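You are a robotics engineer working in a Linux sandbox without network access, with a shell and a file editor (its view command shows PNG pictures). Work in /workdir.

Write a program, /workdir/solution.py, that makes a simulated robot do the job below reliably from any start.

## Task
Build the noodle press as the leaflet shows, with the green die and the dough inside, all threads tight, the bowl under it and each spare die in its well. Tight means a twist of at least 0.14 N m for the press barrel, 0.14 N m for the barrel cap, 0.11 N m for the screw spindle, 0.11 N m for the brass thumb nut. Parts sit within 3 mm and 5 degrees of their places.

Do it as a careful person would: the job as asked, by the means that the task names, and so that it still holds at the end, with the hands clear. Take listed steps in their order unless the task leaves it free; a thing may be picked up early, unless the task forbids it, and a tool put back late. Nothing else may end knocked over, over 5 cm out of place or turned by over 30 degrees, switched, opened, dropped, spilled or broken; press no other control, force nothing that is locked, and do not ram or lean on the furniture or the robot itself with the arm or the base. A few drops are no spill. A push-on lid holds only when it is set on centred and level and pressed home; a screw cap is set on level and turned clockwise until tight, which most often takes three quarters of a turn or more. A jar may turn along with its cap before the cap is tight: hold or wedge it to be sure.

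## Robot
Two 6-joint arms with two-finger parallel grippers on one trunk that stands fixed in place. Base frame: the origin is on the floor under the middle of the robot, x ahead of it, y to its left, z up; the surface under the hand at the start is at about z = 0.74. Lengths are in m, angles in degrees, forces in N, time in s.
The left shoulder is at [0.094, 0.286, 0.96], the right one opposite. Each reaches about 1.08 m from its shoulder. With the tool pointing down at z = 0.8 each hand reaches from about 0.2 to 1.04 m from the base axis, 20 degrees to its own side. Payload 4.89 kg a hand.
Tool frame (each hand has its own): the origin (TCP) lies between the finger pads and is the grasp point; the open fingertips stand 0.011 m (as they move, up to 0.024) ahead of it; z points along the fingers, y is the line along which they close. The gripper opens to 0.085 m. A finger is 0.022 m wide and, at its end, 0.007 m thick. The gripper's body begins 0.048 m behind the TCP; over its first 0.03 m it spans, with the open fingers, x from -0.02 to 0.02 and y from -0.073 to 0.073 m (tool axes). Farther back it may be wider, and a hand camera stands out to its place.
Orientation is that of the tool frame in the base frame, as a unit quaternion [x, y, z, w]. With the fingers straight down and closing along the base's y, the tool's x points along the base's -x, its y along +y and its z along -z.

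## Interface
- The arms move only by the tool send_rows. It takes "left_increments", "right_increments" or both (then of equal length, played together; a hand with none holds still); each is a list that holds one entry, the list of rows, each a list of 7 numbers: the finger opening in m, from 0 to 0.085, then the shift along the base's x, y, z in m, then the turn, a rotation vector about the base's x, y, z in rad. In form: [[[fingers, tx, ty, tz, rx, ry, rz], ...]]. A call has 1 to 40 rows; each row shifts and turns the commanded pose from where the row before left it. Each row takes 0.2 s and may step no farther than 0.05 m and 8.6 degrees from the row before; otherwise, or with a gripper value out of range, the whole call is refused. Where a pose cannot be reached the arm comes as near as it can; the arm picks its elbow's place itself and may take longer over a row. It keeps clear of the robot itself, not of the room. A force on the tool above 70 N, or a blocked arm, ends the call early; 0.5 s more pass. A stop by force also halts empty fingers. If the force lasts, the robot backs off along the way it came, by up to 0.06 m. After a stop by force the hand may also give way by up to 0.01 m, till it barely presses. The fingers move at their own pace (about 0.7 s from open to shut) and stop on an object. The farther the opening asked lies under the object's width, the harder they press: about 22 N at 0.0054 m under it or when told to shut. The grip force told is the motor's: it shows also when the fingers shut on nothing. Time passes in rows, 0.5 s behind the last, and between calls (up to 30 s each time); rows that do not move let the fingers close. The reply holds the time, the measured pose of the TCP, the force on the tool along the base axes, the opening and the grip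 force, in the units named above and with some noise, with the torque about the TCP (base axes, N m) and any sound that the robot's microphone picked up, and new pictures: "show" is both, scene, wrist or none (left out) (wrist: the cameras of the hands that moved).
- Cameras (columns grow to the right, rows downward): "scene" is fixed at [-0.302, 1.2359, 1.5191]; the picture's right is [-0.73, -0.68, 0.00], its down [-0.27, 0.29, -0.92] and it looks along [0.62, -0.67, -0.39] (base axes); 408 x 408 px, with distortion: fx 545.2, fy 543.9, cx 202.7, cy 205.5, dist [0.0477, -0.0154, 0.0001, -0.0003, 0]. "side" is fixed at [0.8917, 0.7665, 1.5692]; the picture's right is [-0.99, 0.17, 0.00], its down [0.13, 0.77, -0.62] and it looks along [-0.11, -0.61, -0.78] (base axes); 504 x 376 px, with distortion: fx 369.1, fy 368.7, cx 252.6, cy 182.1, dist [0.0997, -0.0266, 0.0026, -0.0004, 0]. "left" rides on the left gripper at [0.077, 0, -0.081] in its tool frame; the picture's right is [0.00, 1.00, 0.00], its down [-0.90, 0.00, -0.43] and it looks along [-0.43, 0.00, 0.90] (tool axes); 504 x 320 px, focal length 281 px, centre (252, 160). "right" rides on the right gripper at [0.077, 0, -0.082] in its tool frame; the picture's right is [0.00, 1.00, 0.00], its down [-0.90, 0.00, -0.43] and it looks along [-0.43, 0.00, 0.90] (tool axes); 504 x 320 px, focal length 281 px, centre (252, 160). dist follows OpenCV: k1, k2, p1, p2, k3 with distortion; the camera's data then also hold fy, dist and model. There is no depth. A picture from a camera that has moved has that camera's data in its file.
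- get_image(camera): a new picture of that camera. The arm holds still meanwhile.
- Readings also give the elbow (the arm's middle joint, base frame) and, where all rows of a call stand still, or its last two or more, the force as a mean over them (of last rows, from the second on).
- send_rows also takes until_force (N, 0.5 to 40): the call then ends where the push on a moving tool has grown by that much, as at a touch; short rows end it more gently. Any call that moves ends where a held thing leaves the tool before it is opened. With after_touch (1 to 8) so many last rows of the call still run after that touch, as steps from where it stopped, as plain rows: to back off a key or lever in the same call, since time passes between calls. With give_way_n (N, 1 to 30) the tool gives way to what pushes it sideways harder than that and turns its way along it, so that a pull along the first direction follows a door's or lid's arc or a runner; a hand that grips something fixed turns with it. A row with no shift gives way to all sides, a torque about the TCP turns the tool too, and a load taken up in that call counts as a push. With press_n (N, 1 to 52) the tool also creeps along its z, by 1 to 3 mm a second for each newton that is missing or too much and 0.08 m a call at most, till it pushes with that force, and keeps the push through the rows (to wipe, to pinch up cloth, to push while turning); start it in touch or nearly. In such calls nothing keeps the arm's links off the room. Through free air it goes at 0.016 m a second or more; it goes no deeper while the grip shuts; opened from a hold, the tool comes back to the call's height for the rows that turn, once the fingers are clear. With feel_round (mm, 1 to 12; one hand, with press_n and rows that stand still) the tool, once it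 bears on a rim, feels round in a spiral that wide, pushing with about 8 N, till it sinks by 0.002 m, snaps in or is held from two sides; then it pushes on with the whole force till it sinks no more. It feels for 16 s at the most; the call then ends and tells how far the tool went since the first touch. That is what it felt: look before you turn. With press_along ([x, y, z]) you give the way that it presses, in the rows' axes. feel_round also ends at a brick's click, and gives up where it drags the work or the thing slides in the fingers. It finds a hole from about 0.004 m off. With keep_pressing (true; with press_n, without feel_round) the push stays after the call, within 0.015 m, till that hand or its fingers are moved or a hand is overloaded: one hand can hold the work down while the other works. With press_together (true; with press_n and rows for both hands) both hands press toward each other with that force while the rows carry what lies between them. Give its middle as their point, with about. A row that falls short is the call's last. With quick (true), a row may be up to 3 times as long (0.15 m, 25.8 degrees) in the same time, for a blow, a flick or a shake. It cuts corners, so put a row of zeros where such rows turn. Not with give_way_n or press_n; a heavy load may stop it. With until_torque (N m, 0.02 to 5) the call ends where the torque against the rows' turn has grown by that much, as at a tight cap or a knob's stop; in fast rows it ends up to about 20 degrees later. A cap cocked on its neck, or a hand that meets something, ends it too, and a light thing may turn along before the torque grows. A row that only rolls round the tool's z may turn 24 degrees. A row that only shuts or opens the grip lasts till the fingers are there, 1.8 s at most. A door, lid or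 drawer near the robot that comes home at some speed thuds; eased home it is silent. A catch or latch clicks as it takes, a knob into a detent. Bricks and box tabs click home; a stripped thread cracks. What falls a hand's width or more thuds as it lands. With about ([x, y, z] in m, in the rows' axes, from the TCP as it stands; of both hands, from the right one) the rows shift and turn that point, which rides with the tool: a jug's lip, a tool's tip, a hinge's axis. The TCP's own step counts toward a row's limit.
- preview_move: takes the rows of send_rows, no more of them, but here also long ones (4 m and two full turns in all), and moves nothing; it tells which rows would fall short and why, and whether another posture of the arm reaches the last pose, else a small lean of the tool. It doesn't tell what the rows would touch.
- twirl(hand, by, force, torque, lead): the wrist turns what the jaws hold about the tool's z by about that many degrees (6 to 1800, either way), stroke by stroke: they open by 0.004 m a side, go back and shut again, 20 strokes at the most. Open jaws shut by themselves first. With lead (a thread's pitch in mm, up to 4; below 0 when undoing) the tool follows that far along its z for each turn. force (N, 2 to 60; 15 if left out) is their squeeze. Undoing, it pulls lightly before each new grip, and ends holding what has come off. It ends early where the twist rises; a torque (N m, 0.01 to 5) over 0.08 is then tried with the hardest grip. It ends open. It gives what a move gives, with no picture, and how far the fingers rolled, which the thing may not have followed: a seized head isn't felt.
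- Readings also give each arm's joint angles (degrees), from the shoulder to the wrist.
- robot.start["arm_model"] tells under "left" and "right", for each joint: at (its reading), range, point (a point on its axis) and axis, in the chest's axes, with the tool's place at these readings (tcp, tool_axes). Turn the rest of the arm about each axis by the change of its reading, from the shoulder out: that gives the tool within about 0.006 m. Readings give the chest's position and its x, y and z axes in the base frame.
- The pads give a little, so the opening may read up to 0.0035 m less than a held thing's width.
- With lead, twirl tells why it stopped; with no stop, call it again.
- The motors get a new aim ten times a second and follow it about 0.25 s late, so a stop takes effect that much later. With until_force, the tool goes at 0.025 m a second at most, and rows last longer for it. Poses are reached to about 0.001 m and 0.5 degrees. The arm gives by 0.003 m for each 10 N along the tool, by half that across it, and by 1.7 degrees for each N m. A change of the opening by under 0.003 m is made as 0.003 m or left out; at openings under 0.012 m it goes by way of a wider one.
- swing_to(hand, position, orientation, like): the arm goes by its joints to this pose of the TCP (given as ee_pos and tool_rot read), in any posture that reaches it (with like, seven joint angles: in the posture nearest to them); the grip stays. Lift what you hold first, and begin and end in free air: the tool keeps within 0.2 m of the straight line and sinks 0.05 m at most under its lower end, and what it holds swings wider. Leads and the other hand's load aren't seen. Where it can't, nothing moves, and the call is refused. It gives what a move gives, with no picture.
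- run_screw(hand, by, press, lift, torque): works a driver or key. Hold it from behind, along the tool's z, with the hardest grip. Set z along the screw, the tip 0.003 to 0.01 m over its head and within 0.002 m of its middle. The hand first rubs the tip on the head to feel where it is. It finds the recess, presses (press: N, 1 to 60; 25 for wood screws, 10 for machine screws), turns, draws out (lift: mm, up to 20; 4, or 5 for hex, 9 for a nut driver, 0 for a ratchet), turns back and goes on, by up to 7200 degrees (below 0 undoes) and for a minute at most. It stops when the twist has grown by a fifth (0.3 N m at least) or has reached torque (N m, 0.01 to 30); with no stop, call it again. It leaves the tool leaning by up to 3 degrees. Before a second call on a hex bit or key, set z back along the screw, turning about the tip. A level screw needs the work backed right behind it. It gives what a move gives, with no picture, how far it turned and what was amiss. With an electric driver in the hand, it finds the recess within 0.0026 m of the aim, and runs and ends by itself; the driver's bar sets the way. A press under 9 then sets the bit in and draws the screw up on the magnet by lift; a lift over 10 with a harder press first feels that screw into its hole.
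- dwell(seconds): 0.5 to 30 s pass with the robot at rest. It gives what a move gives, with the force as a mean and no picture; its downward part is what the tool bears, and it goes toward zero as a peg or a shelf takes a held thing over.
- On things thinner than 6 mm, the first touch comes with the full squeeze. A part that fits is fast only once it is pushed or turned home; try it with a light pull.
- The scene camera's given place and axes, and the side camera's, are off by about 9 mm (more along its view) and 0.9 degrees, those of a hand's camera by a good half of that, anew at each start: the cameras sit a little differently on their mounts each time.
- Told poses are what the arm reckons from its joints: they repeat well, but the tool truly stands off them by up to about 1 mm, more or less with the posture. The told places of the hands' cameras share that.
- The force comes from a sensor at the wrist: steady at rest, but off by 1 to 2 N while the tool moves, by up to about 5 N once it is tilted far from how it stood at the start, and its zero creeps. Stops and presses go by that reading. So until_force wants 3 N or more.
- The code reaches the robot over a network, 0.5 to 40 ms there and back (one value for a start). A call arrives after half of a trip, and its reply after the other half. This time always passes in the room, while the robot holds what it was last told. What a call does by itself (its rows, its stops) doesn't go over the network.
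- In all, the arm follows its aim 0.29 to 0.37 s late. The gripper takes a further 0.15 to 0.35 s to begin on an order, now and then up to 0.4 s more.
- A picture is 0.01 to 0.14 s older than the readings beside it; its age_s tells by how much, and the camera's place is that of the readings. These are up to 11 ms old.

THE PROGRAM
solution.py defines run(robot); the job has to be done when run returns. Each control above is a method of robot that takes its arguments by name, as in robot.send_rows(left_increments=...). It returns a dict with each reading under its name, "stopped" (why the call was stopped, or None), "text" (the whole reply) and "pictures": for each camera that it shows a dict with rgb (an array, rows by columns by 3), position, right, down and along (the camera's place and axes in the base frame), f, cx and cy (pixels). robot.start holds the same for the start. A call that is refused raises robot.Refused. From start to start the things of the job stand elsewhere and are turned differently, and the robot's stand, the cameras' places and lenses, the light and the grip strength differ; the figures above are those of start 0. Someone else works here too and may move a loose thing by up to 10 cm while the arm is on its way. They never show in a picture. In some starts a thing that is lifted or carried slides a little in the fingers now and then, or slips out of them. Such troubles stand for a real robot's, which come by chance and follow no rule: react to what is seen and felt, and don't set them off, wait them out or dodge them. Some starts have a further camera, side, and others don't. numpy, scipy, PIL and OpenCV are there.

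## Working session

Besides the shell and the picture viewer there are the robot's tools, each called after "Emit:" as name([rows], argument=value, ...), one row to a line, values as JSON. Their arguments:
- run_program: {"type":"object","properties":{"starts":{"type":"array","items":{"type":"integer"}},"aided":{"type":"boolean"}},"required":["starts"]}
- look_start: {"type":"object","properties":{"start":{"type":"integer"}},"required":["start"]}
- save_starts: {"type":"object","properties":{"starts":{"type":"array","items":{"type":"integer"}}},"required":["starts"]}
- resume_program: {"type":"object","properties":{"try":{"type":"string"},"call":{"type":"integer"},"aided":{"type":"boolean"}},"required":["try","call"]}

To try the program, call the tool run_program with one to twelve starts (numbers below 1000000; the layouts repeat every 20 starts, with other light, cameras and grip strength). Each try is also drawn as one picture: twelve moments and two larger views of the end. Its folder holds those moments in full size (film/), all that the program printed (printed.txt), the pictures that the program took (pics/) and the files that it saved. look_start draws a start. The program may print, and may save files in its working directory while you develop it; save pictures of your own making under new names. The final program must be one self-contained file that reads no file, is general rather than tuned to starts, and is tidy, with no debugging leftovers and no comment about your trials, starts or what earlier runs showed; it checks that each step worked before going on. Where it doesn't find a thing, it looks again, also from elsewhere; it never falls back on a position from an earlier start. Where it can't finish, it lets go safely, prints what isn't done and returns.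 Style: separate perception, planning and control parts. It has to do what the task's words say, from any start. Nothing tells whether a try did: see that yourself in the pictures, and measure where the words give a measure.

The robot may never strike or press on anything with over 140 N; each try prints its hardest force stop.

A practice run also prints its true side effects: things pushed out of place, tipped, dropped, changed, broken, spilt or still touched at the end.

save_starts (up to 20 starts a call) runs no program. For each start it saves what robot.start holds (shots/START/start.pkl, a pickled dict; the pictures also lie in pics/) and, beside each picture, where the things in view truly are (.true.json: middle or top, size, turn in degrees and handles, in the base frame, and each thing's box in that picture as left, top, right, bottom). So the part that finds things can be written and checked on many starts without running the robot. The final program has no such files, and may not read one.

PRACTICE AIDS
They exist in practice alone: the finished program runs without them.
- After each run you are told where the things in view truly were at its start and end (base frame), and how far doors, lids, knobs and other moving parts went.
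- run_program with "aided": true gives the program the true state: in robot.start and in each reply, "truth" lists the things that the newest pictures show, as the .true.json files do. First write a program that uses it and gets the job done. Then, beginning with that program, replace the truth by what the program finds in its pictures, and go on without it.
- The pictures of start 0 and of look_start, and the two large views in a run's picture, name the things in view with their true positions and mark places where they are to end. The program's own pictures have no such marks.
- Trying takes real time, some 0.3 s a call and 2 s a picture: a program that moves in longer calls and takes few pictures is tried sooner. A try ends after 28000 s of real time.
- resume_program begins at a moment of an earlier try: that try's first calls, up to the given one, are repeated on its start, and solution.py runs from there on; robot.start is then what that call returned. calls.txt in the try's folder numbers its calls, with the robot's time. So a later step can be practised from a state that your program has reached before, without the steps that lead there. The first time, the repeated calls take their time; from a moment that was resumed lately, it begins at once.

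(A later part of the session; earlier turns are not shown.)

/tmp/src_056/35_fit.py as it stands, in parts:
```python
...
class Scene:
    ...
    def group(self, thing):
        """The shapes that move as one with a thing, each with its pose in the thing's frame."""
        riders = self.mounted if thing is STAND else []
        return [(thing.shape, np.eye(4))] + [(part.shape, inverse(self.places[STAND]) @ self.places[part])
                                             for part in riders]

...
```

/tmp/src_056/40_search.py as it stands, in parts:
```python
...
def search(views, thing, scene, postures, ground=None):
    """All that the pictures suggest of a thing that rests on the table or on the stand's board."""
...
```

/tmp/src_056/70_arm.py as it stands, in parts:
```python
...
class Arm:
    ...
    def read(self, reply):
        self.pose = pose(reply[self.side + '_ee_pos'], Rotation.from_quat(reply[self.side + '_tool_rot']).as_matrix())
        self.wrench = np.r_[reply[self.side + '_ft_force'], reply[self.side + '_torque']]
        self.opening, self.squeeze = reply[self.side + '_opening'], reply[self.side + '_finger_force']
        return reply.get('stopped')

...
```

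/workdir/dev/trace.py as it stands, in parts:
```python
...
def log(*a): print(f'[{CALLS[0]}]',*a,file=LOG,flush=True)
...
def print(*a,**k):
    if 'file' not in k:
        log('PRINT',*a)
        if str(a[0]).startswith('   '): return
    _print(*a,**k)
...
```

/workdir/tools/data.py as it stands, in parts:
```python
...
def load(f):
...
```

Emit:
run_program(starts=[258,257,264,269,270,271,272,273,274,275,276,277], aided=true)

```text
start 258: the program ran to its end; ended at 1235 s after 391 calls; force stops 0; side effects: none; picture: runs/057_start258/film.png
truly, at the start (base frame, m): noodle press stand middle [0.761, -0.069, 0.79], turned 90.0 degrees; enamel bowl middle [0.445, 0.168, 0.762], turned -177.0 degrees; green noodle die middle [0.722, -0.326, 0.746], turned -97.0 degrees; white noodle die middle [0.735, -0.497, 0.746], turned 166.0 degrees; orange noodle die middle [0.847, -0.328, 0.746], turned -16.0 degrees; blue noodle die middle [0.601, -0.207, 0.746], turned -61.0 degrees; rice dough middle [0.617, 0.145, 0.761], turned 142.0 degrees; brass piston middle [0.95, 0.146, 0.754], turned -76.0 degrees; red hand wheel middle [0.542, -0.532, 0.746], turned -4.0 degrees; press barrel middle [0.977, 0.026, 0.767], turned 115.0 degrees; barrel cap middle [0.542, 0.015, 0.754], turned -73.0 degrees; screw spindle middle [0.521, -0.329, 0.752], turned 142.0 degrees; brass thumb nut middle [0.611, -0.068, 0.749], turned 67.0 degrees; spindle holder middle [0.635, -0.34, 0.755], turned -90.0 degrees; green saucer middle [0.77, 0.2, 0.743], turned -90.0 degrees
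truly, at the end (base frame, m): noodle press stand middle [0.76, -0.069, 0.79], turned 90.0 degrees; enamel bowl middle [0.759, -0.104, 0.782], turned -177.0 degrees; green noodle die middle [0.76, -0.103, 0.843], turned -91.0 degrees; white noodle die middle [0.821, 0.029, 0.762], turned -165.0 degrees; orange noodle die middle [0.761, 0.03, 0.762], turned 59.0 degrees; blue noodle die middle [0.701, 0.03, 0.762], turned -91.0 degrees; rice dough middle [0.761, -0.104, 0.87], turned 138.0 degrees; brass piston middle [0.759, -0.104, 0.905], turned -92.0 degrees; red hand wheel middle [0.76, -0.104, 0.994], turned 106.0 degrees; press barrel middle [0.76, -0.104, 0.875], turned 91.0 degrees; barrel cap middle [0.76, -0.104, 0.923], turned 16.0 degrees; screw spindle middle [0.76, -0.104, 0.967], turned -75.0 degrees; brass thumb nut middle [0.76, -0.104, 1.009], turned 155.0 degrees
Trouble: the fingers missed the green die
Trouble: the piston left the fingers
The noodle press is built.
calls 391 s 1021

start 257: the program ran to its end; ended at 1347 s after 427 calls; force stops 0; side effects: none; picture: runs/057_start257/film.png
truly, at the start (base frame, m): noodle press stand middle [0.803, 0.015, 0.79], turned -84.0 degrees; enamel bowl middle [0.719, 0.262, 0.762], turned -91.0 degrees; green noodle die middle [0.893, -0.333, 0.746], turned 68.0 degrees; white noodle die middle [0.597, -0.173, 0.746], turned 157.0 degrees; orange noodle die middle [0.836, -0.195, 0.746], turned -5.0 degrees; blue noodle die middle [0.625, 0.029, 0.746], turned 91.0 degrees; rice dough middle [0.979, 0.159, 0.761], turned 151.0 degrees; brass piston middle [0.612, 0.185, 0.754], turned -73.0 degrees; red hand wheel middle [0.702, -0.426, 0.746], turned 18.0 degrees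; press barrel middle [0.868, 0.222, 0.767], turned -23.0 degrees; barrel cap middle [0.628, 0.397, 0.754], turned 41.0 degrees; screw spindle middle [0.738, -0.289, 0.752], turned -130.0 degrees; brass thumb nut middle [0.597, -0.287, 0.749], turned 150.0 degrees; green saucer middle [0.82, 0.35, 0.743], turned -90.0 degrees; spindle holder middle [0.685, -0.19, 0.755], turned -90.0 degrees
truly, at the end (base frame, m): noodle press stand middle [0.803, 0.015, 0.79], turned -84.0 degrees; enamel bowl middle [0.8, 0.049, 0.782], turned -131.0 degrees; green noodle die middle [0.801, 0.05, 0.843], turned 73.0 degrees; white noodle die middle [0.753, -0.089, 0.762], turned 163.0 degrees; orange noodle die middle [0.813, -0.082, 0.762], turned 60.0 degrees; blue noodle die middle [0.873, -0.077, 0.762], turned 51.0 degrees; rice dough middle [0.8, 0.05, 0.87], turned 158.0 degrees; brass piston middle [0.799, 0.05, 0.905], turned -67.0 degrees; red hand wheel middle [0.8, 0.05, 0.994], turned 113.0 degrees; press barrel middle [0.8, 0.05, 0.875], turned 121.0 degrees; barrel cap middle [0.8, 0.05, 0.923], turned 135.0 degrees; screw spindle middle [0.8, 0.05, 0.967], turned -69.0 degrees; brass thumb nut middle [0.8, 0.05, 1.009], turned -118.0 degrees
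The noodle press is built.
calls 427 s 1144

start 264: the program ran to its end; ended at 1158 s after 358 calls; force stops 0; side effects: none; picture: runs/057_start264/film.png
truly, at the start (base frame, m): noodle press stand middle [0.717, -0.123, 0.79], turned 179.0 degrees; enamel bowl middle [0.485, 0.18, 0.762], turned 75.0 degrees; green noodle die middle [0.828, -0.39, 0.746], turned -63.0 degrees; white noodle die middle [0.716, -0.425, 0.746], turned 127.0 degrees; orange noodle die middle [0.63, -0.456, 0.746], turned -177.0 degrees; blue noodle die middle [0.522, -0.066, 0.746], turned -37.0 degrees; rice dough middle [0.49, 0.297, 0.761], turned -136.0 degrees; brass piston middle [0.708, 0.328, 0.754], turned -120.0 degrees; red hand wheel middle [0.438, -0.236, 0.746], turned -14.0 degrees; press barrel middle [0.785, 0.094, 0.767], turned -104.0 degrees; barrel cap middle [0.567, 0.047, 0.754], turned 57.0 degrees; screw spindle middle [0.766, -0.3, 0.752], turned -78.0 degrees; brass thumb nut middle [0.662, -0.319, 0.749], turned -30.0 degrees; spindle holder middle [0.585, -0.29, 0.755], turned -90.0 degrees; green saucer middle [0.72, 0.25, 0.743], turned -90.0 degrees; leaflet middle [0.989, -0.321, 0.873], turned -91.0 degrees
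truly, at the end (base frame, m): noodle press stand middle [0.716, -0.124, 0.79], turned 178.0 degrees; enamel bowl middle [0.751, -0.127, 0.782], turned 71.0 degrees; green noodle die middle [0.752, -0.125, 0.843], turned -65.0 degrees; white noodle die middle [0.619, -0.061, 0.762], turned 130.0 degrees; orange noodle die middle [0.617, -0.122, 0.762], turned -178.0 degrees; blue noodle die middle [0.615, -0.181, 0.762], turned -38.0 degrees; rice dough middle [0.752, -0.125, 0.87], turned -135.0 degrees; brass piston middle [0.751, -0.124, 0.905], turned -122.0 degrees; red hand wheel middle [0.751, -0.125, 0.994], turned 74.0 degrees; press barrel middle [0.751, -0.125, 0.875], turned -106.0 degrees; barrel cap middle [0.751, -0.125, 0.923], turned 145.0 degrees; screw spindle middle [0.751, -0.125, 0.967], turned 72.0 degrees; brass thumb nut middle [0.751, -0.125, 1.009], turned 53.0 degrees
Trouble: the fingers missed the white die
The noodle press is built.
calls 358 s 962

start 269: the program ran to its end; ended at 1202 s after 361 calls; force stops 0; side effects: none; picture: runs/057_start269/film.png
truly, at the start (base frame, m): noodle press stand middle [0.787, -0.122, 0.79], turned -91.0 degrees; enamel bowl middle [0.67, 0.22, 0.762], turned -90.0 degrees; green noodle die middle [0.702, -0.336, 0.746], turned -109.0 degrees; white noodle die middle [0.624, -0.315, 0.746], turned -101.0 degrees; orange noodle die middle [0.854, -0.35, 0.746], turned 85.0 degrees; blue noodle die middle [0.574, 0.032, 0.746], turned 90.0 degrees; rice dough middle [0.641, 0.037, 0.761], turned 17.0 degrees; brass piston middle [0.551, 0.304, 0.754], turned -173.0 degrees; red hand wheel middle [0.625, -0.457, 0.746], turned 55.0 degrees; press barrel middle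 [0.958, 0.085, 0.767], turned 145.0 degrees; barrel cap middle [0.551, 0.186, 0.754], turned 105.0 degrees; screw spindle middle [0.575, -0.112, 0.752], turned -28.0 degrees; brass thumb nut middle [0.648, -0.072, 0.749], turned 79.0 degrees; spindle holder middle [0.635, -0.24, 0.755], turned -90.0 degrees; leaflet middle [1.005, -0.276, 0.873], turned -93.0 degrees; green saucer middle [0.77, 0.3, 0.743], turned -90.0 degrees
truly, at the end (base frame, m): noodle press stand middle [0.787, -0.121, 0.79], turned -91.0 degrees; enamel bowl middle [0.788, -0.086, 0.782], turned -134.0 degrees; green noodle die middle [0.787, -0.086, 0.843], turned -110.0 degrees; white noodle die middle [0.725, -0.218, 0.762], turned -102.0 degrees; orange noodle die middle [0.785, -0.219, 0.762], turned 144.0 degrees; blue noodle die middle [0.845, -0.22, 0.762], turned 44.0 degrees; rice dough middle [0.788, -0.086, 0.87], turned 16.0 degrees; brass piston middle [0.787, -0.086, 0.905], turned 180.0 degrees; red hand wheel middle [0.787, -0.087, 0.994], turned 164.0 degrees; press barrel middle [0.787, -0.086, 0.875], turned 134.0 degrees; barrel cap middle [0.787, -0.086, 0.923], turned -166.0 degrees; screw spindle middle [0.787, -0.086, 0.967], turned 74.0 degrees; brass thumb nut middle [0.787, -0.086, 1.009], turned 169.0 degrees
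The noodle press is built.
calls 361 s 1008

start 270: the program ran to its end; ended at 1193 s after 350 calls; force stops 0; side effects: none; picture: runs/057_start270/film.png
truly, at the start (base frame, m): noodle press stand middle [0.694, 0.009, 0.79], turned -98.0 degrees; enamel bowl middle [0.448, 0.287, 0.762], turned 17.0 degrees; green noodle die middle [0.336, -0.277, 0.746], turned -178.0 degrees; white noodle die middle [0.538, -0.059, 0.746], turned -110.0 degrees; orange noodle die middle [0.678, -0.322, 0.746], turned 68.0 degrees; blue noodle die middle [0.405, -0.068, 0.746], turned 162.0 degrees; rice dough middle [0.64, 0.426, 0.761], turned -7.0 degrees; brass piston middle [0.508, 0.132, 0.754], turned 145.0 degrees; red hand wheel middle [0.531, -0.412, 0.746], turned 104.0 degrees; press barrel middle [0.613, 0.25, 0.767], turned 17.0 degrees; barrel cap middle [0.728, 0.215, 0.754], turned -61.0 degrees; screw spindle middle [0.532, 0.004, 0.752], turned 157.0 degrees; brass thumb nut middle [0.409, 0.071, 0.749], turned -80.0 degrees; spindle holder middle [0.535, -0.19, 0.755], turned -90.0 degrees; green saucer middle [0.67, 0.35, 0.743], turned -90.0 degrees
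truly, at the end (base frame, m): noodle press stand middle [0.694, 0.009, 0.79], turned -98.0 degrees; enamel bowl middle [0.699, 0.044, 0.782], turned 38.0 degrees; green noodle die middle [0.699, 0.044, 0.843], turned -172.0 degrees; white noodle die middle [0.62, -0.079, 0.762], turned -179.0 degrees; orange noodle die middle [0.68, -0.087, 0.762], turned 120.0 degrees; blue noodle die middle [0.738, -0.096, 0.762], turned 109.0 degrees; rice dough middle [0.698, 0.044, 0.87], turned -3.0 degrees; brass piston middle [0.699, 0.044, 0.905], turned 159.0 degrees; red hand wheel middle [0.699, 0.044, 0.994], turned -138.0 degrees; press barrel middle [0.699, 0.044, 0.875], turned -83.0 degrees; barrel cap middle [0.699, 0.044, 0.923], turned 34.0 degrees; screw spindle middle [0.699, 0.044, 0.967], turned -53.0 degrees; brass thumb nut middle [0.699, 0.044, 1.009], turned 19.0 degrees
The noodle press is built.
calls 350 s 1018

start 271: the program ran to its end; ended at 1112 s after 354 calls; force stops 0; side effects: none; picture: runs/057_start271/film.png
truly, at the start (base frame, m): noodle press stand middle [0.695, -0.109, 0.79], turned -85.0 degrees; enamel bowl middle [0.473, 0.265, 0.762], turned 155.0 degrees; green noodle die middle [0.478, -0.471, 0.746], turned 135.0 degrees; white noodle die middle [0.464, -0.218, 0.746], turned -58.0 degrees; orange noodle die middle [0.773, -0.296, 0.746], turned -108.0 degrees; blue noodle die middle [0.672, -0.336, 0.746], turned 110.0 degrees; rice dough middle [0.597, 0.249, 0.761], turned -99.0 degrees; brass piston middle [0.544, -0.014, 0.754], turned 66.0 degrees; red hand wheel middle [0.622, -0.477, 0.746], turned -163.0 degrees; press barrel middle [0.846, 0.167, 0.767], turned 100.0 degrees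; barrel cap middle [0.484, 0.084, 0.754], turned 72.0 degrees; screw spindle middle [0.546, -0.167, 0.752], turned -46.0 degrees; brass thumb nut middle [0.433, -0.075, 0.749], turned -84.0 degrees; green saucer middle [0.67, 0.2, 0.743], turned -90.0 degrees; spindle holder middle [0.535, -0.34, 0.755], turned -90.0 degrees
truly, at the end (base frame, m): noodle press stand middle [0.695, -0.109, 0.79], turned -85.0 degrees; enamel bowl middle [0.693, -0.075, 0.782], turned 100.0 degrees; green noodle die middle [0.692, -0.074, 0.843], turned 140.0 degrees; white noodle die middle [0.644, -0.213, 0.762], turned -53.0 degrees; orange noodle die middle [0.704, -0.207, 0.762], turned -43.0 degrees; blue noodle die middle [0.763, -0.202, 0.762], turned 115.0 degrees; rice dough middle [0.693, -0.074, 0.87], turned -97.0 degrees; brass piston middle [0.693, -0.075, 0.905], turned 75.0 degrees; red hand wheel middle [0.693, -0.074, 0.994], turned -69.0 degrees; press barrel middle [0.692, -0.074, 0.875], turned -101.0 degrees; barrel cap middle [0.692, -0.074, 0.923], turned 166.0 degrees; screw spindle middle [0.692, -0.074, 0.967], turned -71.0 degrees; brass thumb nut middle [0.692, -0.074, 1.009], turned 8.0 degrees; spindle holder middle [0.536, -0.34, 0.755], turned -90.0 degrees
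The noodle press is built.
calls 354 s 955

start 272: the program ran to its end; ended at 1083 s after 334 calls; force stops 0; side effects: none; picture: runs/057_start272/film.png
truly, at the start (base frame, m): noodle press stand middle [0.719, -0.091, 0.79], turned -86.0 degrees; enamel bowl middle [0.469, -0.015, 0.762], turned -14.0 degrees; green noodle die middle [0.473, -0.126, 0.746], turned -25.0 degrees; white noodle die middle [0.793, -0.47, 0.746], turned -147.0 degrees; orange noodle die middle [0.766, -0.279, 0.746], turned 135.0 degrees; blue noodle die middle [0.559, -0.392, 0.746], turned 155.0 degrees; rice dough middle [0.615, 0.325, 0.761], turned -109.0 degrees; brass piston middle [0.606, 0.135, 0.754], turned -3.0 degrees; red hand wheel middle [0.429, -0.389, 0.746], turned 134.0 degrees; press barrel middle [0.894, 0.123, 0.767], turned -129.0 degrees; barrel cap middle [0.491, 0.166, 0.754], turned -28.0 degrees; screw spindle middle [0.414, -0.243, 0.752], turned -161.0 degrees; brass thumb nut middle [0.698, 0.114, 0.749], turned 45.0 degrees; spindle holder middle [0.585, -0.29, 0.755], turned -90.0 degrees; green saucer middle [0.72, 0.25, 0.743], turned -90.0 degrees
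truly, at the end (base frame, m): noodle press stand middle [0.719, -0.091, 0.79], turned -86.0 degrees; enamel bowl middle [0.717, -0.056, 0.782], turned -66.0 degrees; green noodle die middle [0.716, -0.056, 0.843], turned -21.0 degrees; white noodle die middle [0.666, -0.193, 0.762], turned -113.0 degrees; orange noodle die middle [0.726, -0.189, 0.762], turned -161.0 degrees; blue noodle die middle [0.785, -0.184, 0.762], turned 159.0 degrees; rice dough middle [0.716, -0.056, 0.87], turned -103.0 degrees; brass piston middle [0.716, -0.056, 0.905], turned 6.0 degrees; red hand wheel middle [0.716, -0.056, 0.994], turned -101.0 degrees; press barrel middle [0.716, -0.056, 0.875], turned 155.0 degrees; barrel cap middle [0.716, -0.056, 0.923], turned 66.0 degrees; screw spindle middle [0.716, -0.056, 0.967], turned -103.0 degrees; brass thumb nut middle [0.716, -0.056, 1.009], turned 139.0 degrees
The noodle press is built.
calls 334 s 934

start 273: the program ran to its end; ended at 1111 s after 349 calls; force stops 0; side effects: none; picture: runs/057_start273/film.png
truly, at the start (base frame, m): noodle press stand middle [0.701, -0.045, 0.79], turned -88.0 degrees; enamel bowl middle [0.401, 0.165, 0.762], turned -25.0 degrees; green noodle die middle [0.829, -0.311, 0.746], turned -166.0 degrees; white noodle die middle [0.819, -0.241, 0.746], turned 65.0 degrees; orange noodle die middle [0.853, 0.002, 0.746], turned 168.0 degrees; blue noodle die middle [0.421, -0.12, 0.746], turned 135.0 degrees; rice dough middle [0.914, 0.203, 0.761], turned 99.0 degrees; brass piston middle [0.821, 0.138, 0.754], turned -107.0 degrees; red hand wheel middle [0.583, -0.483, 0.746], turned -32.0 degrees; press barrel middle [0.94, 0.087, 0.767], turned 161.0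 degrees; barrel cap middle [0.547, -0.038, 0.754], turned 26.0 degrees; screw spindle middle [0.523, -0.143, 0.752], turned 80.0 degrees; brass thumb nut middle [0.735, -0.342, 0.749], turned -49.0 degrees; spindle holder middle [0.585, -0.29, 0.755], turned -90.0 degrees; green saucer middle [0.72, 0.25, 0.743], turned -90.0 degrees; leaflet middle [0.98, -0.3, 0.873], turned -89.0 degrees
truly, at the end (base frame, m): noodle press stand middle [0.701, -0.044, 0.79], turned -88.0 degrees; enamel bowl middle [0.701, -0.009, 0.782], turned 21.0 degrees; green noodle die middle [0.699, -0.01, 0.843], turned -163.0 degrees; white noodle die middle [0.644, -0.145, 0.762], turned 96.0 degrees; orange noodle die middle [0.704, -0.144, 0.762], turned -145.0 degrees; blue noodle die middle [0.764, -0.141, 0.762], turned 92.0 degrees; rice dough middle [0.701, -0.009, 0.87], turned 102.0 degrees; brass piston middle [0.7, -0.01, 0.905], turned -106.0 degrees; red hand wheel middle [0.7, -0.01, 0.994], turned 17.0 degrees; press barrel middle [0.7, -0.01, 0.875], turned 90.0 degrees; barrel cap middle [0.7, -0.01, 0.923], turned 118.0 degrees; screw spindle middle [0.7, -0.01, 0.967], turned 105.0 degrees; brass thumb nut middle [0.7, -0.01, 1.009], turned 43.0 degrees
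The noodle press is built.
calls 349 s 963

start 274: the program ran to its end; ended at 1227 s after 393 calls; force stops 0; side effects: none; picture: runs/057_start274/film.png
truly, at the start (base frame, m): noodle press stand middle [0.77, -0.12, 0.79], turned -90.0 degrees; enamel bowl middle [0.506, 0.086, 0.762], turned -66.0 degrees; green noodle die middle [0.508, -0.348, 0.746], turned -104.0 degrees; white noodle die middle [0.736, -0.355, 0.746], turned 104.0 degrees; orange noodle die middle [0.806, -0.338, 0.746], turned 36.0 degrees; blue noodle die middle [0.554, -0.217, 0.746], turned -126.0 degrees; rice dough middle [0.865, 0.236, 0.761], turned -170.0 degrees; brass piston middle [1.011, 0.115, 0.754], turned -61.0 degrees; red hand wheel middle [0.675, -0.504, 0.746], turned -175.0 degrees; press barrel middle [0.758, 0.359, 0.767], turned -74.0 degrees; barrel cap middle [0.733, 0.082, 0.754], turned -30.0 degrees; screw spindle middle [0.572, -0.138, 0.752], turned -73.0 degrees; brass thumb nut middle [0.629, -0.228, 0.749], turned -17.0 degrees; spindle holder middle [0.635, -0.34, 0.755], turned -90.0 degrees; green saucer middle [0.77, 0.2, 0.743], turned -90.0 degrees
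truly, at the end (base frame, m): noodle press stand middle [0.77, -0.119, 0.79], turned -90.0 degrees; enamel bowl middle [0.771, -0.084, 0.782], turned -95.0 degrees; green noodle die middle [0.77, -0.085, 0.843], turned -103.0 degrees; white noodle die middle [0.71, -0.216, 0.762], turned 103.0 degrees; orange noodle die middle [0.77, -0.217, 0.762], turned 95.0 degrees; blue noodle die middle [0.829, -0.218, 0.762], turned -156.0 degrees; rice dough middle [0.771, -0.083, 0.87], turned -170.0 degrees; brass piston middle [0.771, -0.084, 0.905], turned -59.0 degrees; red hand wheel middle [0.77, -0.084, 0.994], turned -12.0 degrees; press barrel middle [0.77, -0.084, 0.875], turned -77.0 degrees; barrel cap middle [0.77, -0.084, 0.923], turned 58.0 degrees; screw spindle middle [0.77, -0.084, 0.967], turned 74.0 degrees; brass thumb nut middle [0.77, -0.084, 1.009], turned 72.0 degrees
Trouble: the fingers missed the blue die
The noodle press is built.
calls 393 s 1019

start 275: the program ran to its end; ended at 1194 s after 382 calls; force stops 0; side effects: none; picture: runs/057_start275/film.png
truly, at the start (base frame, m): noodle press stand middle [0.81, 0.012, 0.79], turned 90.0 degrees; enamel bowl middle [0.664, 0.235, 0.762], turned -93.0 degrees; green noodle die middle [0.822, -0.376, 0.746], turned 149.0 degrees; white noodle die middle [0.503, 0.008, 0.746], turned 170.0 degrees; orange noodle die middle [0.767, -0.249, 0.746], turned 82.0 degrees; blue noodle die middle [0.6, -0.145, 0.746], turned 164.0 degrees; rice dough middle [0.704, 0.381, 0.761], turned 151.0 degrees; brass piston middle [0.633, 0.042, 0.754], turned 74.0 degrees; red hand wheel middle [0.609, -0.448, 0.746], turned 151.0 degrees; press barrel middle [0.884, 0.202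, 0.767], turned -160.0 degrees; barrel cap middle [0.547, 0.205, 0.754], turned 156.0 degrees; screw spindle middle [0.677, -0.052, 0.752], turned -6.0 degrees; brass thumb nut middle [0.565, 0.002, 0.749], turned -50.0 degrees; spindle holder middle [0.635, -0.24, 0.755], turned -90.0 degrees; green saucer middle [0.77, 0.3, 0.743], turned -90.0 degrees
truly, at the end (base frame, m): noodle press stand middle [0.81, 0.012, 0.79], turned 90.0 degrees; enamel bowl middle [0.807, -0.023, 0.782], turned -79.0 degrees; green noodle die middle [0.809, -0.023, 0.843], turned 149.0 degrees; white noodle die middle [0.871, 0.11, 0.762], turned -145.0 degrees; orange noodle die middle [0.81, 0.109, 0.762], turned 155.0 degrees; blue noodle die middle [0.75, 0.111, 0.762], turned 133.0 degrees; rice dough middle [0.81, -0.022, 0.87], turned 148.0 degrees; brass piston middle [0.809, -0.022, 0.905], turned 72.0 degrees; red hand wheel middle [0.809, -0.022, 0.994], turned -104.0 degrees; press barrel middle [0.809, -0.023, 0.875], turned 76.0 degrees; barrel cap middle [0.809, -0.023, 0.923], turned -27.0 degrees; screw spindle middle [0.809, -0.023, 0.967], turned 74.0 degrees; brass thumb nut middle [0.809, -0.023, 1.009], turned 37.0 degrees
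Trouble: the cap slid in the fingers
Trouble: the wheel left the fingers
The noodle press is built.
calls 382 s 1024

start 276: the program ran to its end; ended at 1115 s after 358 calls; force stops 0; side effects: none; picture: runs/057_start276/film.png
truly, at the start (base frame, m): noodle press stand middle [0.77, -0.07, 0.79], turned -90.0 degrees; enamel bowl middle [0.57, 0.259, 0.762], turned 88.0 degrees; green noodle die middle [0.524, -0.38, 0.746], turned 56.0 degrees; white noodle die middle [0.796, -0.34, 0.746], turned 51.0 degrees; orange noodle die middle [0.721, -0.269, 0.746], turned 13.0 degrees; blue noodle die middle [0.731, -0.44, 0.746], turned 178.0 degrees; rice dough middle [0.763, 0.372, 0.761], turned -127.0 degrees; brass piston middle [0.888, 0.14, 0.754], turned -111.0 degrees; red hand wheel middle [0.658, -0.559, 0.746], turned -34.0 degrees; press barrel middle [0.742, 0.135, 0.767], turned 86.0 degrees; barrel cap middle [0.591, -0.074, 0.754], turned 144.0 degrees; screw spindle middle [0.583, -0.191, 0.752], turned 126.0 degrees; brass thumb nut middle [0.868, -0.328, 0.749], turned -158.0 degrees; spindle holder middle [0.635, -0.29, 0.755], turned -90.0 degrees; green saucer middle [0.77, 0.25, 0.743], turned -90.0 degrees; leaflet middle [1.05, -0.254, 0.873], turned -93.0 degrees
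truly, at the end (base frame, m): noodle press stand middle [0.77, -0.07, 0.79], turned -90.0 degrees; enamel bowl middle [0.772, -0.035, 0.782], turned 116.0 degrees; green noodle die middle [0.771, -0.035, 0.843], turned 55.0 degrees; white noodle die middle [0.711, -0.167, 0.762], turned 52.0 degrees; orange noodle die middle [0.77, -0.167, 0.762], turned 72.0 degrees; blue noodle die middle [0.83, -0.169, 0.762], turned 178.0 degrees; rice dough middle [0.772, -0.036, 0.87], turned -131.0 degrees; brass piston middle [0.771, -0.035, 0.905], turned -117.0 degrees; red hand wheel middle [0.77, -0.035, 0.994], turned 78.0 degrees; press barrel middle [0.77, -0.035, 0.875], turned -104.0 degrees; barrel cap middle [0.77, -0.035, 0.923], turned -142.0 degrees; screw spindle middle [0.77, -0.035, 0.967], turned -106.0 degrees; brass thumb nut middle [0.77, -0.035, 1.009], turned -69.0 degrees
Trouble: the fingers missed the orange die
The noodle press is built.
calls 358 s 921

start 277: the program ran to its end; ended at 1363 s after 429 calls; force stops 0; side effects: none; picture: runs/057_start277/film.png
truly, at the start (base frame, m): noodle press stand middle [0.803, 0.015, 0.79], turned -84.0 degrees; enamel bowl middle [0.719, 0.262, 0.762], turned -91.0 degrees; green noodle die middle [0.893, -0.334, 0.746], turned 68.0 degrees; white noodle die middle [0.597, -0.173, 0.746], turned 157.0 degrees; orange noodle die middle [0.836, -0.196, 0.746], turned -5.0 degrees; blue noodle die middle [0.625, 0.028, 0.746], turned 91.0 degrees; rice dough middle [0.979, 0.159, 0.761], turned 151.0 degrees; brass piston middle [0.612, 0.185, 0.754], turned -73.0 degrees; red hand wheel middle [0.702, -0.426, 0.746], turned 18.0 degrees; press barrel middle [0.868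, 0.221, 0.767], turned -23.0 degrees; barrel cap middle [0.628, 0.397, 0.754], turned 41.0 degrees; screw spindle middle [0.738, -0.289, 0.752], turned -130.0 degrees; brass thumb nut middle [0.597, -0.287, 0.749], turned 150.0 degrees; green saucer middle [0.82, 0.35, 0.743], turned -90.0 degrees; spindle holder middle [0.685, -0.19, 0.755], turned -90.0 degrees
truly, at the end (base frame, m): noodle press stand middle [0.803, 0.015, 0.79], turned -85.0 degrees; enamel bowl middle [0.801, 0.05, 0.782], turned -130.0 degrees; green noodle die middle [0.8, 0.051, 0.843], turned 73.0 degrees; white noodle die middle [0.752, -0.089, 0.762], turned 164.0 degrees; orange noodle die middle [0.813, -0.083, 0.762], turned 60.0 degrees; blue noodle die middle [0.873, -0.077, 0.762], turned 51.0 degrees; rice dough middle [0.8, 0.049, 0.87], turned 156.0 degrees; brass piston middle [0.801, 0.05, 0.905], turned -67.0 degrees; red hand wheel middle [0.8, 0.05, 0.994], turned 128.0 degrees; press barrel middle [0.8, 0.05, 0.875], turned 114.0 degrees; barrel cap middle [0.8, 0.05, 0.923], turned 136.0 degrees; screw spindle middle [0.8, 0.05, 0.967], turned -56.0 degrees; brass thumb nut middle [0.8, 0.05, 1.009], turned -114.0 degrees
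The noodle press is built.
calls 429 s 1140
```

```bash
cd /workdir; cat tools/ends.py | head -30; python3 tools/ends.py 057 | cut -c1-220; grep -n -E ">> (do|find stand|take)|search stand|PRINT" runs/056_start258/log.txt | head -24 | cut -c1-140
```

```text
# usage: ends.py run-number : prints, per try, the program's messages
import sys,glob,re
for d in sorted(glob.glob(f'/workdir/runs/{sys.argv[1]}_*')):
    L=[l for l in open(d+'/log.txt') if 'PRINT' in l or 'INJECT' in l or 'Traceback' in l]
    print(d[-8:],' | '.join(re.sub(r'PRINT |Trouble: |the ','',l.strip())[:60] for l in L))
start257 [427] The noodle press is built.
start258 [136] fingers missed green die | [230] piston left fingers | [391] The noodle press is built.
start264 [101] fingers missed white die | [358] The noodle press is built.
start269 [361] The noodle press is built.
start270 [350] The noodle press is built.
start271 [354] The noodle press is built.
start272 [334] The noodle press is built.
start273 [349] The noodle press is built.
start274 [81] fingers missed blue die | [393] The noodle press is built.
start275 [248] cap slid in fingers | [322] wheel left fingers | [382] The noodle press is built.
start276 [65] fingers missed orange die | [358] The noodle press is built.
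start277 [429] The noodle press is built.
43:[28]    search stand score 0.69 [771.  -66.5 739.1] err[10.   2.5 -0.9] tilt 0/0
67:[42] >> find stand t=75
71:[44]    search stand score 0.66 [785.2 -10.4 737.9] err[-4.8  8.6 -2.1] tilt 0/0
133:[73] >> do orange die t=130
140:[76] >> take orange die  t=137
168:[91] >> do blue die t=165
175:[93] >> take blue die  t=169
205:[108] >> do white die t=196
210:[110] >> take white die  t=215
240:[126] >> take white die  t=244
269:[140] >> do bowl t=269
275:[142] >> take barrel  t=347
299:[155] PRINT Trouble: there is no way to bring the bowl to its place
301:[155] >> do bowl t=386
319:[163] PRINT Trouble: there is no way to bring the bowl to its place
321:[163] >> do bowl t=443
322:[163] >> find stand t=443
326:[165]    search stand score 0.70 [789.4 -19.7 739.9] err[ 0.4  0.3 -0.1] tilt 0/0
344:[173] PRINT Trouble: there is no way to bring the bowl to its place
346:[173] >> do bowl t=526
364:[181] PRINT Trouble: there is no way to bring the bowl to its place
366:[181] >> do bowl t=571
384:[189] PRINT Trouble: there is no way to bring the bowl to its place
386:[189] >> do bowl t=619
```

Emit:
resume_program(try="056_start258", call=140, aided=true)

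```text
start 258: the program ran to its end; ended at 1719 s after 477 calls; force stops 0; side effects: none; picture: runs/058_start258/film.png
truly, at the start (base frame, m): noodle press stand middle [0.761, -0.069, 0.79], turned 90.0 degrees; enamel bowl middle [0.445, 0.168, 0.762], turned -177.0 degrees; green noodle die middle [0.722, -0.326, 0.746], turned -97.0 degrees; white noodle die middle [0.735, -0.497, 0.746], turned 166.0 degrees; orange noodle die middle [0.847, -0.328, 0.746], turned -16.0 degrees; blue noodle die middle [0.601, -0.207, 0.746], turned -61.0 degrees; rice dough middle [0.617, 0.145, 0.761], turned 142.0 degrees; brass piston middle [0.95, 0.146, 0.754], turned -76.0 degrees; red hand wheel middle [0.542, -0.532, 0.746], turned -4.0 degrees; press barrel middle [0.977, 0.026, 0.767], turned 115.0 degrees; barrel cap middle [0.542, 0.015, 0.754], turned -73.0 degrees; screw spindle middle [0.521, -0.329, 0.752], turned 142.0 degrees; brass thumb nut middle [0.611, -0.068, 0.749], turned 67.0 degrees; spindle holder middle [0.635, -0.34, 0.755], turned -90.0 degrees; green saucer middle [0.77, 0.2, 0.743], turned -90.0 degrees
truly, at the end (base frame, m): noodle press stand middle [0.773, -0.01, 0.79], turned 89.0 degrees; enamel bowl middle [0.771, -0.045, 0.782], turned 163.0 degrees; green noodle die middle [0.773, -0.045, 0.843], turned -98.0 degrees; white noodle die middle [0.835, 0.087, 0.762], turned -139.0 degrees; orange noodle die middle [0.775, 0.087, 0.762], turned 44.0 degrees; blue noodle die middle [0.715, 0.088, 0.762], turned -91.0 degrees; rice dough middle [0.773, -0.046, 0.87], turned 137.0 degrees; brass piston middle [0.773, -0.046, 0.905], turned -77.0 degrees; red hand wheel middle [0.773, -0.045,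 0.994], turned 107.0 degrees; press barrel middle [0.773, -0.045, 0.875], turned 116.0 degrees; barrel cap middle [0.773, -0.045, 0.923], turned 11.0 degrees; screw spindle middle [0.773, -0.045, 0.967], turned -76.0 degrees; brass thumb nut middle [0.773, -0.045, 1.009], turned 153.0 degrees
Trouble: the fingers missed the white die
The noodle press is built.
calls 477 s 1239
```

```bash
cd /workdir; cat dev/trace.py
```

```text
# ---- dev tracing (aided runs): logs to log.txt, pickles views ----
import pickle, time, traceback, functools
LOG=open('log.txt','w'); TRUTH={}; REC=[]; T0=time.time(); CALLS=[0]
NAMES={'noodle press stand':STAND,'enamel bowl':BOWL,'green noodle die':GREEN_DIE,'white noodle die':WHITE_DIE,'orange noodle die':ORANGE_DIE,'blue noodle die':BLUE_DIE,'rice dough':DOUGH,'brass piston':PISTON,'red hand wheel':WHEEL,'press barrel':BARREL,'barrel cap':CAP,'screw spindle':SPINDLE,'brass thumb nut':NUT,'green saucer':SAUCER,'spindle holder':HOLDER,'leaflet':LEAFLET}
np.set_printoptions(precision=1,suppress=True,linewidth=200)
def log(*a): print(f'[{CALLS[0]}]',*a,file=LOG,flush=True)
_print=print
def print(*a,**k):
    if 'file' not in k:
        log('PRINT',*a)
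        if str(a[0]).startswith('   '): return
    _print(*a,**k)
def terr(thing,place):
    t=TRUTH.get(thing)
    if t is None or thing is LEAFLET: return ''
    e=(apply(place,[0,0,thing.height/2])-t['centre'])*1e3
    return f"err{e} tilt {angle_between(place[:3,2],UP):.0f}/{t['tilt']}"
class Spy:
    def __init__(s,r): s.r=r; s.start=r.start; s.Refused=r.Refused
    def __getattr__(s,n):
        def f(**k):
            CALLS[0]+=1; r=getattr(s.r,n)(**k)
            if n=='get_image':
                TRUTH.clear(); TRUTH.update({NAMES[t['name']]:t for t in r.get('truth',[]) if t['name'] in NAMES}); log('pic',k['camera'])
            else:
                side='left' if 'left_increments' in k or k.get('hand')=='left' else 'right'
                o={a:b for a,b in k.items() if 'incre' not in a}
                extra=[l[:160] for l in r['text'].split('\n') if l and not l.startswith(('left','right','chest','clock','truth','stopped'))]
                log(n,side,o,len(k.get(side+'_increments',[[]])[0]),np.array(r[side+'_ee_pos'])*1e3-[0,0,740],'F',np.array(r[side+'_ft_force']),*(['T',r[side+'_torque'][2]] if 'press_n' in k else []),'open',round(r[side+'_opening']*1e3,1),r[side+'_finger_force'],(r['stopped'] or '')[:150],*extra)
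            return r
        return f
_locate=locate; DEPTH=[0]
def locate(views,thing,guess,scene,leeway):
    s=_locate(views,thing,guess,scene,leeway)
    if not DEPTH[0]: log(f'   locate {thing.name} sup {s.support:.2f} seen {s.seen:.2f} moved {(thing.middle(s.place)-thing.middle(guess))*1e3} {np.degrees(np.linalg.norm(rotation_between(guess,s.place))):.1f}°',terr(thing,s.place))
    return s
def quiet(f,show):
    def g(*a,**k):
        DEPTH[0]+=1
        try: r=f(*a,**k)
        finally: DEPTH[0]-=1
        log('  ',f.__name__,show(a,r)); return r
    return g
def showfind(th,f): return f'{th.name} score {f.score:.2f} '+(f'{f.place[:3,3]*1e3} {terr(th,f.place)}' if f.place is not None else '')
search=quiet(search,lambda a,r:showfind(a[1],max(r)))
examine=quiet(examine,lambda a,r:showfind(a[1],r))
calibrate=quiet(calibrate,lambda a,r:f'{np.array(r[1])*100} {a[0].mount[:3,3]*1e3}')
find_leaflet=quiet(find_leaflet,lambda a,r:f'{r.score:.2f}')
_slide=Imprint.slide
def slide(self,view):
    r=_slide(self,view); log('   imprint',r,f'L0 {self.pattern@self.sample(view,0):.2f}'); return r
Imprint.slide=slide
def traced(cls,name):
    f=getattr(cls,name)
    def g(self,*a,**k):
        log('>>',name,*[getattr(x,'name',None) or getattr(getattr(x,'thing',None),'name','') for x in a],f't={time.time()-T0:.0f}')
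        return f(self,*a,**k)
    setattr(cls,name,g)
for n in('take','hover_over','put_down','let_go','recover','make_room'): traced(Carrier,n)
traced(Job,'do'); traced(Lookout,'find'); traced(Lookout,'sees_home')
_follow=Arm.follow
def follow(self,poses,within=2*MM):
    c=CALLS[0]; _follow(self,poses,within); e=(self.pose-poses[-1])[:3,3]*1e3
    log('   miss',e,f'{np.degrees(np.linalg.norm(rotation_between(self.pose,poses[-1]))):.1f}° n{CALLS[0]-c}')
Arm.follow=follow
_picture=Arm.picture
def picture(arm,**k):
    v=_picture(arm,**k); sc=arm.space.scene
    REC.append(dict(call=CALLS[0],side=arm.side,told=v.told,f=v.focal,c=v.centre,tool=v.tool,opening=arm.opening,mount=arm.camera.mount,wood=arm.camera.wood,places={t.name:p for t,p in sc.places.items()},mounted=[t.name for t in sc.mounted],load=arm.load and (arm.load.thing.name,arm.load.in_hand),truth={t.name:d for t,d in TRUTH.items()},top=sc.top if len(REC)==30 else None,calibrated=arm.camera.calibrated))
    return v
Arm.picture=picture
_build=Job.build
def build(self):
    try: _build(self)
    except Mishap: raise
    except Exception: log(traceback.format_exc()); _print(traceback.format_exc()[-700:]); raise
Job.build=build
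_run=run
def run(robot):
    try: _run(Spy(robot))
    except Exception: log(traceback.format_exc()); _print(traceback.format_exc()[-700:])
    pickle.dump(REC,open('rec.pkl','wb')); _print('calls',CALLS[0],'s',round(time.time()-T0))
```

```bash
cd /workdir; cat > /tmp/t8.py <<'EOF'
import glob,pickle,numpy as np,os
rows=[]
for d in sorted(glob.glob('/workdir/runs/0[45]*_start*')):
    if not os.path.exists(d+'/rec.pkl'): continue
    try: R=pickle.load(open(d+'/rec.pkl','rb'))
    except Exception: continue
    r=next((r for r in R[::-1] if 'bowl' in r['truth'] and 'stand' in r['truth'] and 'bowl' in r['mounted']),None)
    if not r: continue
    s,b=r['truth']['stand'],r['truth']['bowl']; a=np.radians(s['yaw']); Rm=np.array([[np.cos(a),np.sin(a)],[-np.sin(a),np.cos(a)]])
    o=Rm@(np.array(b['centre'][:2])-s['centre'][:2])*1e3+[35,0]
    rows.append((d[-12:],s['yaw'],*o))
print(s,b)
O=np.array([r[2:] for r in rows]); print(len(O),'mean',O.mean(0),'sd',O.std(0)); n=np.linalg.norm(O,axis=1); print(np.percentile(n,[50,75,90,95,100]))
for i in np.argsort(-n)[:14]: print(rows[i][0],rows[i][1],np.round(O[i],1))
for lo,hi in((-100,-80),(80,100),(170,190),(0,30)):
    m=[lo<r[1]<hi for r in rows]; print(lo,hi,sum(m),O[m].mean(0).round(2),O[m].std(0).round(2))
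EOF
python3 /tmp/t8.py
```

```text
{'name': 'noodle press stand', 'centre': [0.773, -0.01, 0.79], 'size': [0.27, 0.19, 0.1], 'yaw': 89.0, 'tilt': 0, 'foot_top_z': [0.74, 0.84]} {'name': 'enamel bowl', 'centre': [0.771, -0.045, 0.782], 'size': [0.111, 0.111, 0.044], 'yaw': 163.0, 'tilt': 0, 'foot_top_z': [0.76, 0.804]}
70 mean [-0.11102295  1.02724053] sd [0.53049448 0.72268744]
[1.1727898  1.65486749 2.         2.09282461 3.        ]
057_start275 90.0 [0. 3.]
056_start262 -92.0 [-0.1  2.8]
047_start224 179.0 [-0.   2.4]
053_start239 -93.0 [-0.2  2.2]
057_start276 -90.0 [0. 2.]
046_start216 -90.0 [0. 2.]
047_start218 90.0 [0. 2.]
046_start215 90.0 [0. 2.]
053_start235 90.0 [0. 2.]
047_start215 90.0 [0. 2.]
054_start242 -92.0 [-0.1  1.8]
056_start268 -92.0 [-0.1  1.8]
057_start264 178.0 [-0.1  1.8]
056_start264 178.0 [-0.1  1.8]
-100 -80 54 [-0.15  0.86] [0.57 0.66]
80 100 9 [0.11 1.71] [0.32 0.63]
170 190 4 [-0.06  1.83] [0.02 0.36]
0 30 3 [-0.1   0.98] [0.42 0.4 ]
```

```bash
cd /workdir; cat >> /tmp/t8.py <<'EOF'
import re
print('----')
out=[]
for name,yaw,x,y in rows:
    d=glob.glob('/workdir/runs/*'+name)[0]
    L=open(d+'/log.txt').read().split('\n'); k=[i for i,l in enumerate(L) if "'until_force': 6.0" in l]
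    if not k: continue
    l=L[k[-1]]; R=pickle.load(open(d+'/rec.pkl','rb')); r=next(r for r in R[::-1] if 'bowl' in r['truth'])
    F=np.array(re.search(r'F \[(.*?)\]',l).group(1).split(),float); n=int(re.search(r'\} (\d+) \[',l).group(1)); m=re.search(r'row (\d+)',l)
    loc=next((l2 for l2 in L[k[-1]:] if 'locate bowl' in l2),'')
    out.append((y,name,(r['truth']['bowl']['yaw']-yaw)%360,n,m and int(m.group(1)),np.round(np.linalg.norm(F[:2]),1),re.search(r'moved \[.*?\]',loc) and re.search(r'moved \[.*?\]',loc).group(0)))
for o in sorted(out)[::2]: print(round(o[0],1),*o[1:])
EOF
python3 /tmp/t8.py | sed -n '/----/,$p'; ls start0 start0/pics; python3 -c "
import json;d=json.load(open('/workdir/shots/10/pics/000_side.true.json'));print(str(d)[:1500])"
```

```text
----
-0.7 053_start230 137.0 25 25 2.2 moved [0.1 0.8 0. ]
0.0 056_start266 46.0 26 26 0.4 moved [ 0.4 -0.1  0. ]
0.1 057_start270 136.0 26 26 1.7 moved [0.3 0.3 0. ]
0.3 055_start253 110.0 26 26 1.9 moved [0.7 0.6 0. ]
0.4 047_start223 110.0 26 26 2.7 moved [0.1 0.7 0. ]
0.4 047_start229 317.0 26 None 1.2 moved [0.8 0.2 0. ]
0.4 055_start249 314.0 26 26 1.6 moved [0.7 0.2 0. ]
0.4 056_start263 110.0 26 None 5.6 moved [0.9 0.4 0. ]
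0.4 057_start272 20.0 26 26 1.7 moved [0.8 0.  0. ]
0.5 054_start247 254.0 26 None 5.1 moved [0.5 1.3 0. ]
0.6 056_start260 200.0 26 26 1.0 moved [1.  0.2 0. ]
0.6 047_start221 70.0 26 None 4.6 moved [0.4 0.4 0. ]
0.6 056_start261 71.0 25 25 1.4 moved [ 0.9 -0.2  0. ]
0.6 054_start246 45.0 26 26 1.6 moved [-0.4  0.8  0. ]
0.7 056_start257 315.0 26 26 1.7 moved [ 0.  -0.5  0. ]
0.8 055_start252 15.0 25 25 2.0 moved [1.3 0.7 0. ]
1.0 057_start271 185.0 26 26 2.0 moved [ 0.5 -0.7  0. ]
1.0 055_start255 196.0 33 None 3.9 moved [-0.6  0.7  0. ]
1.0 046_start214 357.0 26 26 1.5 moved [1.2 0.3 0. ]
1.0 057_start274 355.0 26 26 1.9 moved [0.8 0.1 0. ]
1.1 057_start277 315.0 26 26 0.8 moved [ 0.5 -0.   0. ]
1.2 053_start240 199.0 25 25 1.5 moved [1.  0.3 0. ]
1.4 054_start243 62.0 26 None 2.0 moved [1.4 0.2 0. ]
1.4 058_start258 74.0 32 None 4.0 moved [-1.6  0.   0. ]
1.4 056_start265 28.0 26 26 1.0 moved [ 1.4 -0.2  0. ]
1.4 054_start248 7.0 26 26 1.7 moved [1.5 0.1 0. ]
1.4 054_start245 27.0 26 26 1.6 moved [ 1.1 -0.2  0. ]
1.6 053_start233 62.0 26 26 1.9 moved [1.4 0.2 0. ]
1.8 056_start264 253.0 25 None 5.2 moved [-0.1 -1.5  0. ]
1.8 054_start242 30.0 26 26 1.3 moved [1.6 0.1 0. ]
2.0 046_start215 191.0 11 None 4.7 moved [-1.8  0.   0. ]
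2.0 047_start218 94.0 26 26 3.2 moved [-1.3 -0.1  0. ]
2.0 046_start216 205.0 26 26 0.9 moved [ 1.1 -0.1  0. ]
2.2 053_start239 196.0 26 None 4.0 moved [ 1.4 -0.1  0. ]
2.8 056_start262 33.0 26 26 2.4 moved [ 1.9 -0.1  0. ]
start0:
pics

start0/pics:
000_left.json
000_left.png
000_right.json
000_right.png
000_scene.json
000_scene.png
000_side.json
000_side.png
{'time_s': 0.0, 'things': [{'name': 'noodle press stand', 'centre': [0.694, 0.009, 0.79], 'size': [0.27, 0.19, 0.1], 'yaw': -98.0, 'tilt': 0, 'foot_top_z': [0.74, 0.84], 'box': [196, 134, 295, 219]}, {'name': 'enamel bowl', 'centre': [0.448, 0.287, 0.762], 'size': [0.111, 0.111, 0.044], 'yaw': 17.0, 'tilt': 0, 'foot_top_z': [0.74, 0.784], 'box': [102, 140, 142, 171]}, {'name': 'green noodle die', 'centre': [0.336, -0.277, 0.746], 'size': [0.042, 0.042, 0.012], 'yaw': -178.0, 'tilt': 0, 'foot_top_z': [0.74, 0.752], 'box': [150, 305, 174, 328]}, {'name': 'white noodle die', 'centre': [0.538, -0.059, 0.746], 'size': [0.042, 0.042, 0.012], 'yaw': -110.0, 'tilt': 0, 'foot_top_z': [0.74, 0.752], 'box': [196, 206, 213, 220]}, {'name': 'orange noodle die', 'centre': [0.678, -0.322, 0.746], 'size': [0.042, 0.042, 0.012], 'yaw': 68.0, 'tilt': 0, 'foot_top_z': [0.74, 0.752], 'box': [305, 248, 325, 265]}, {'name': 'blue noodle die', 'centre': [0.405, -0.068, 0.746], 'size': [0.042, 0.042, 0.012], 'yaw': 162.0, 'tilt': 0, 'foot_top_z': [0.74, 0.752], 'box': [147, 228, 166, 244]}, {'name': 'rice dough', 'centre': [0.64, 0.426, 0.761], 'size': [0.035, 0.034, 0.042], 'yaw': -7.0, 'tilt': 0, 'foot_top_z': [0.74, 0.782], 'box': [160, 114, 171, 129]}, {'name': 'brass piston', 'centre': [0.508, 0.132, 0.754], 'size': [0.037, 0.037, 0.028], 'yaw': 145.0, 'tilt': 0, 'foot_top_z': [0.74, 0.768], 'box': [157, 172, 171, 185]}, {'name': 'red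 hand wheel', 'centre': [0.531, -0.412, 0.746], 'size': [0.09
```

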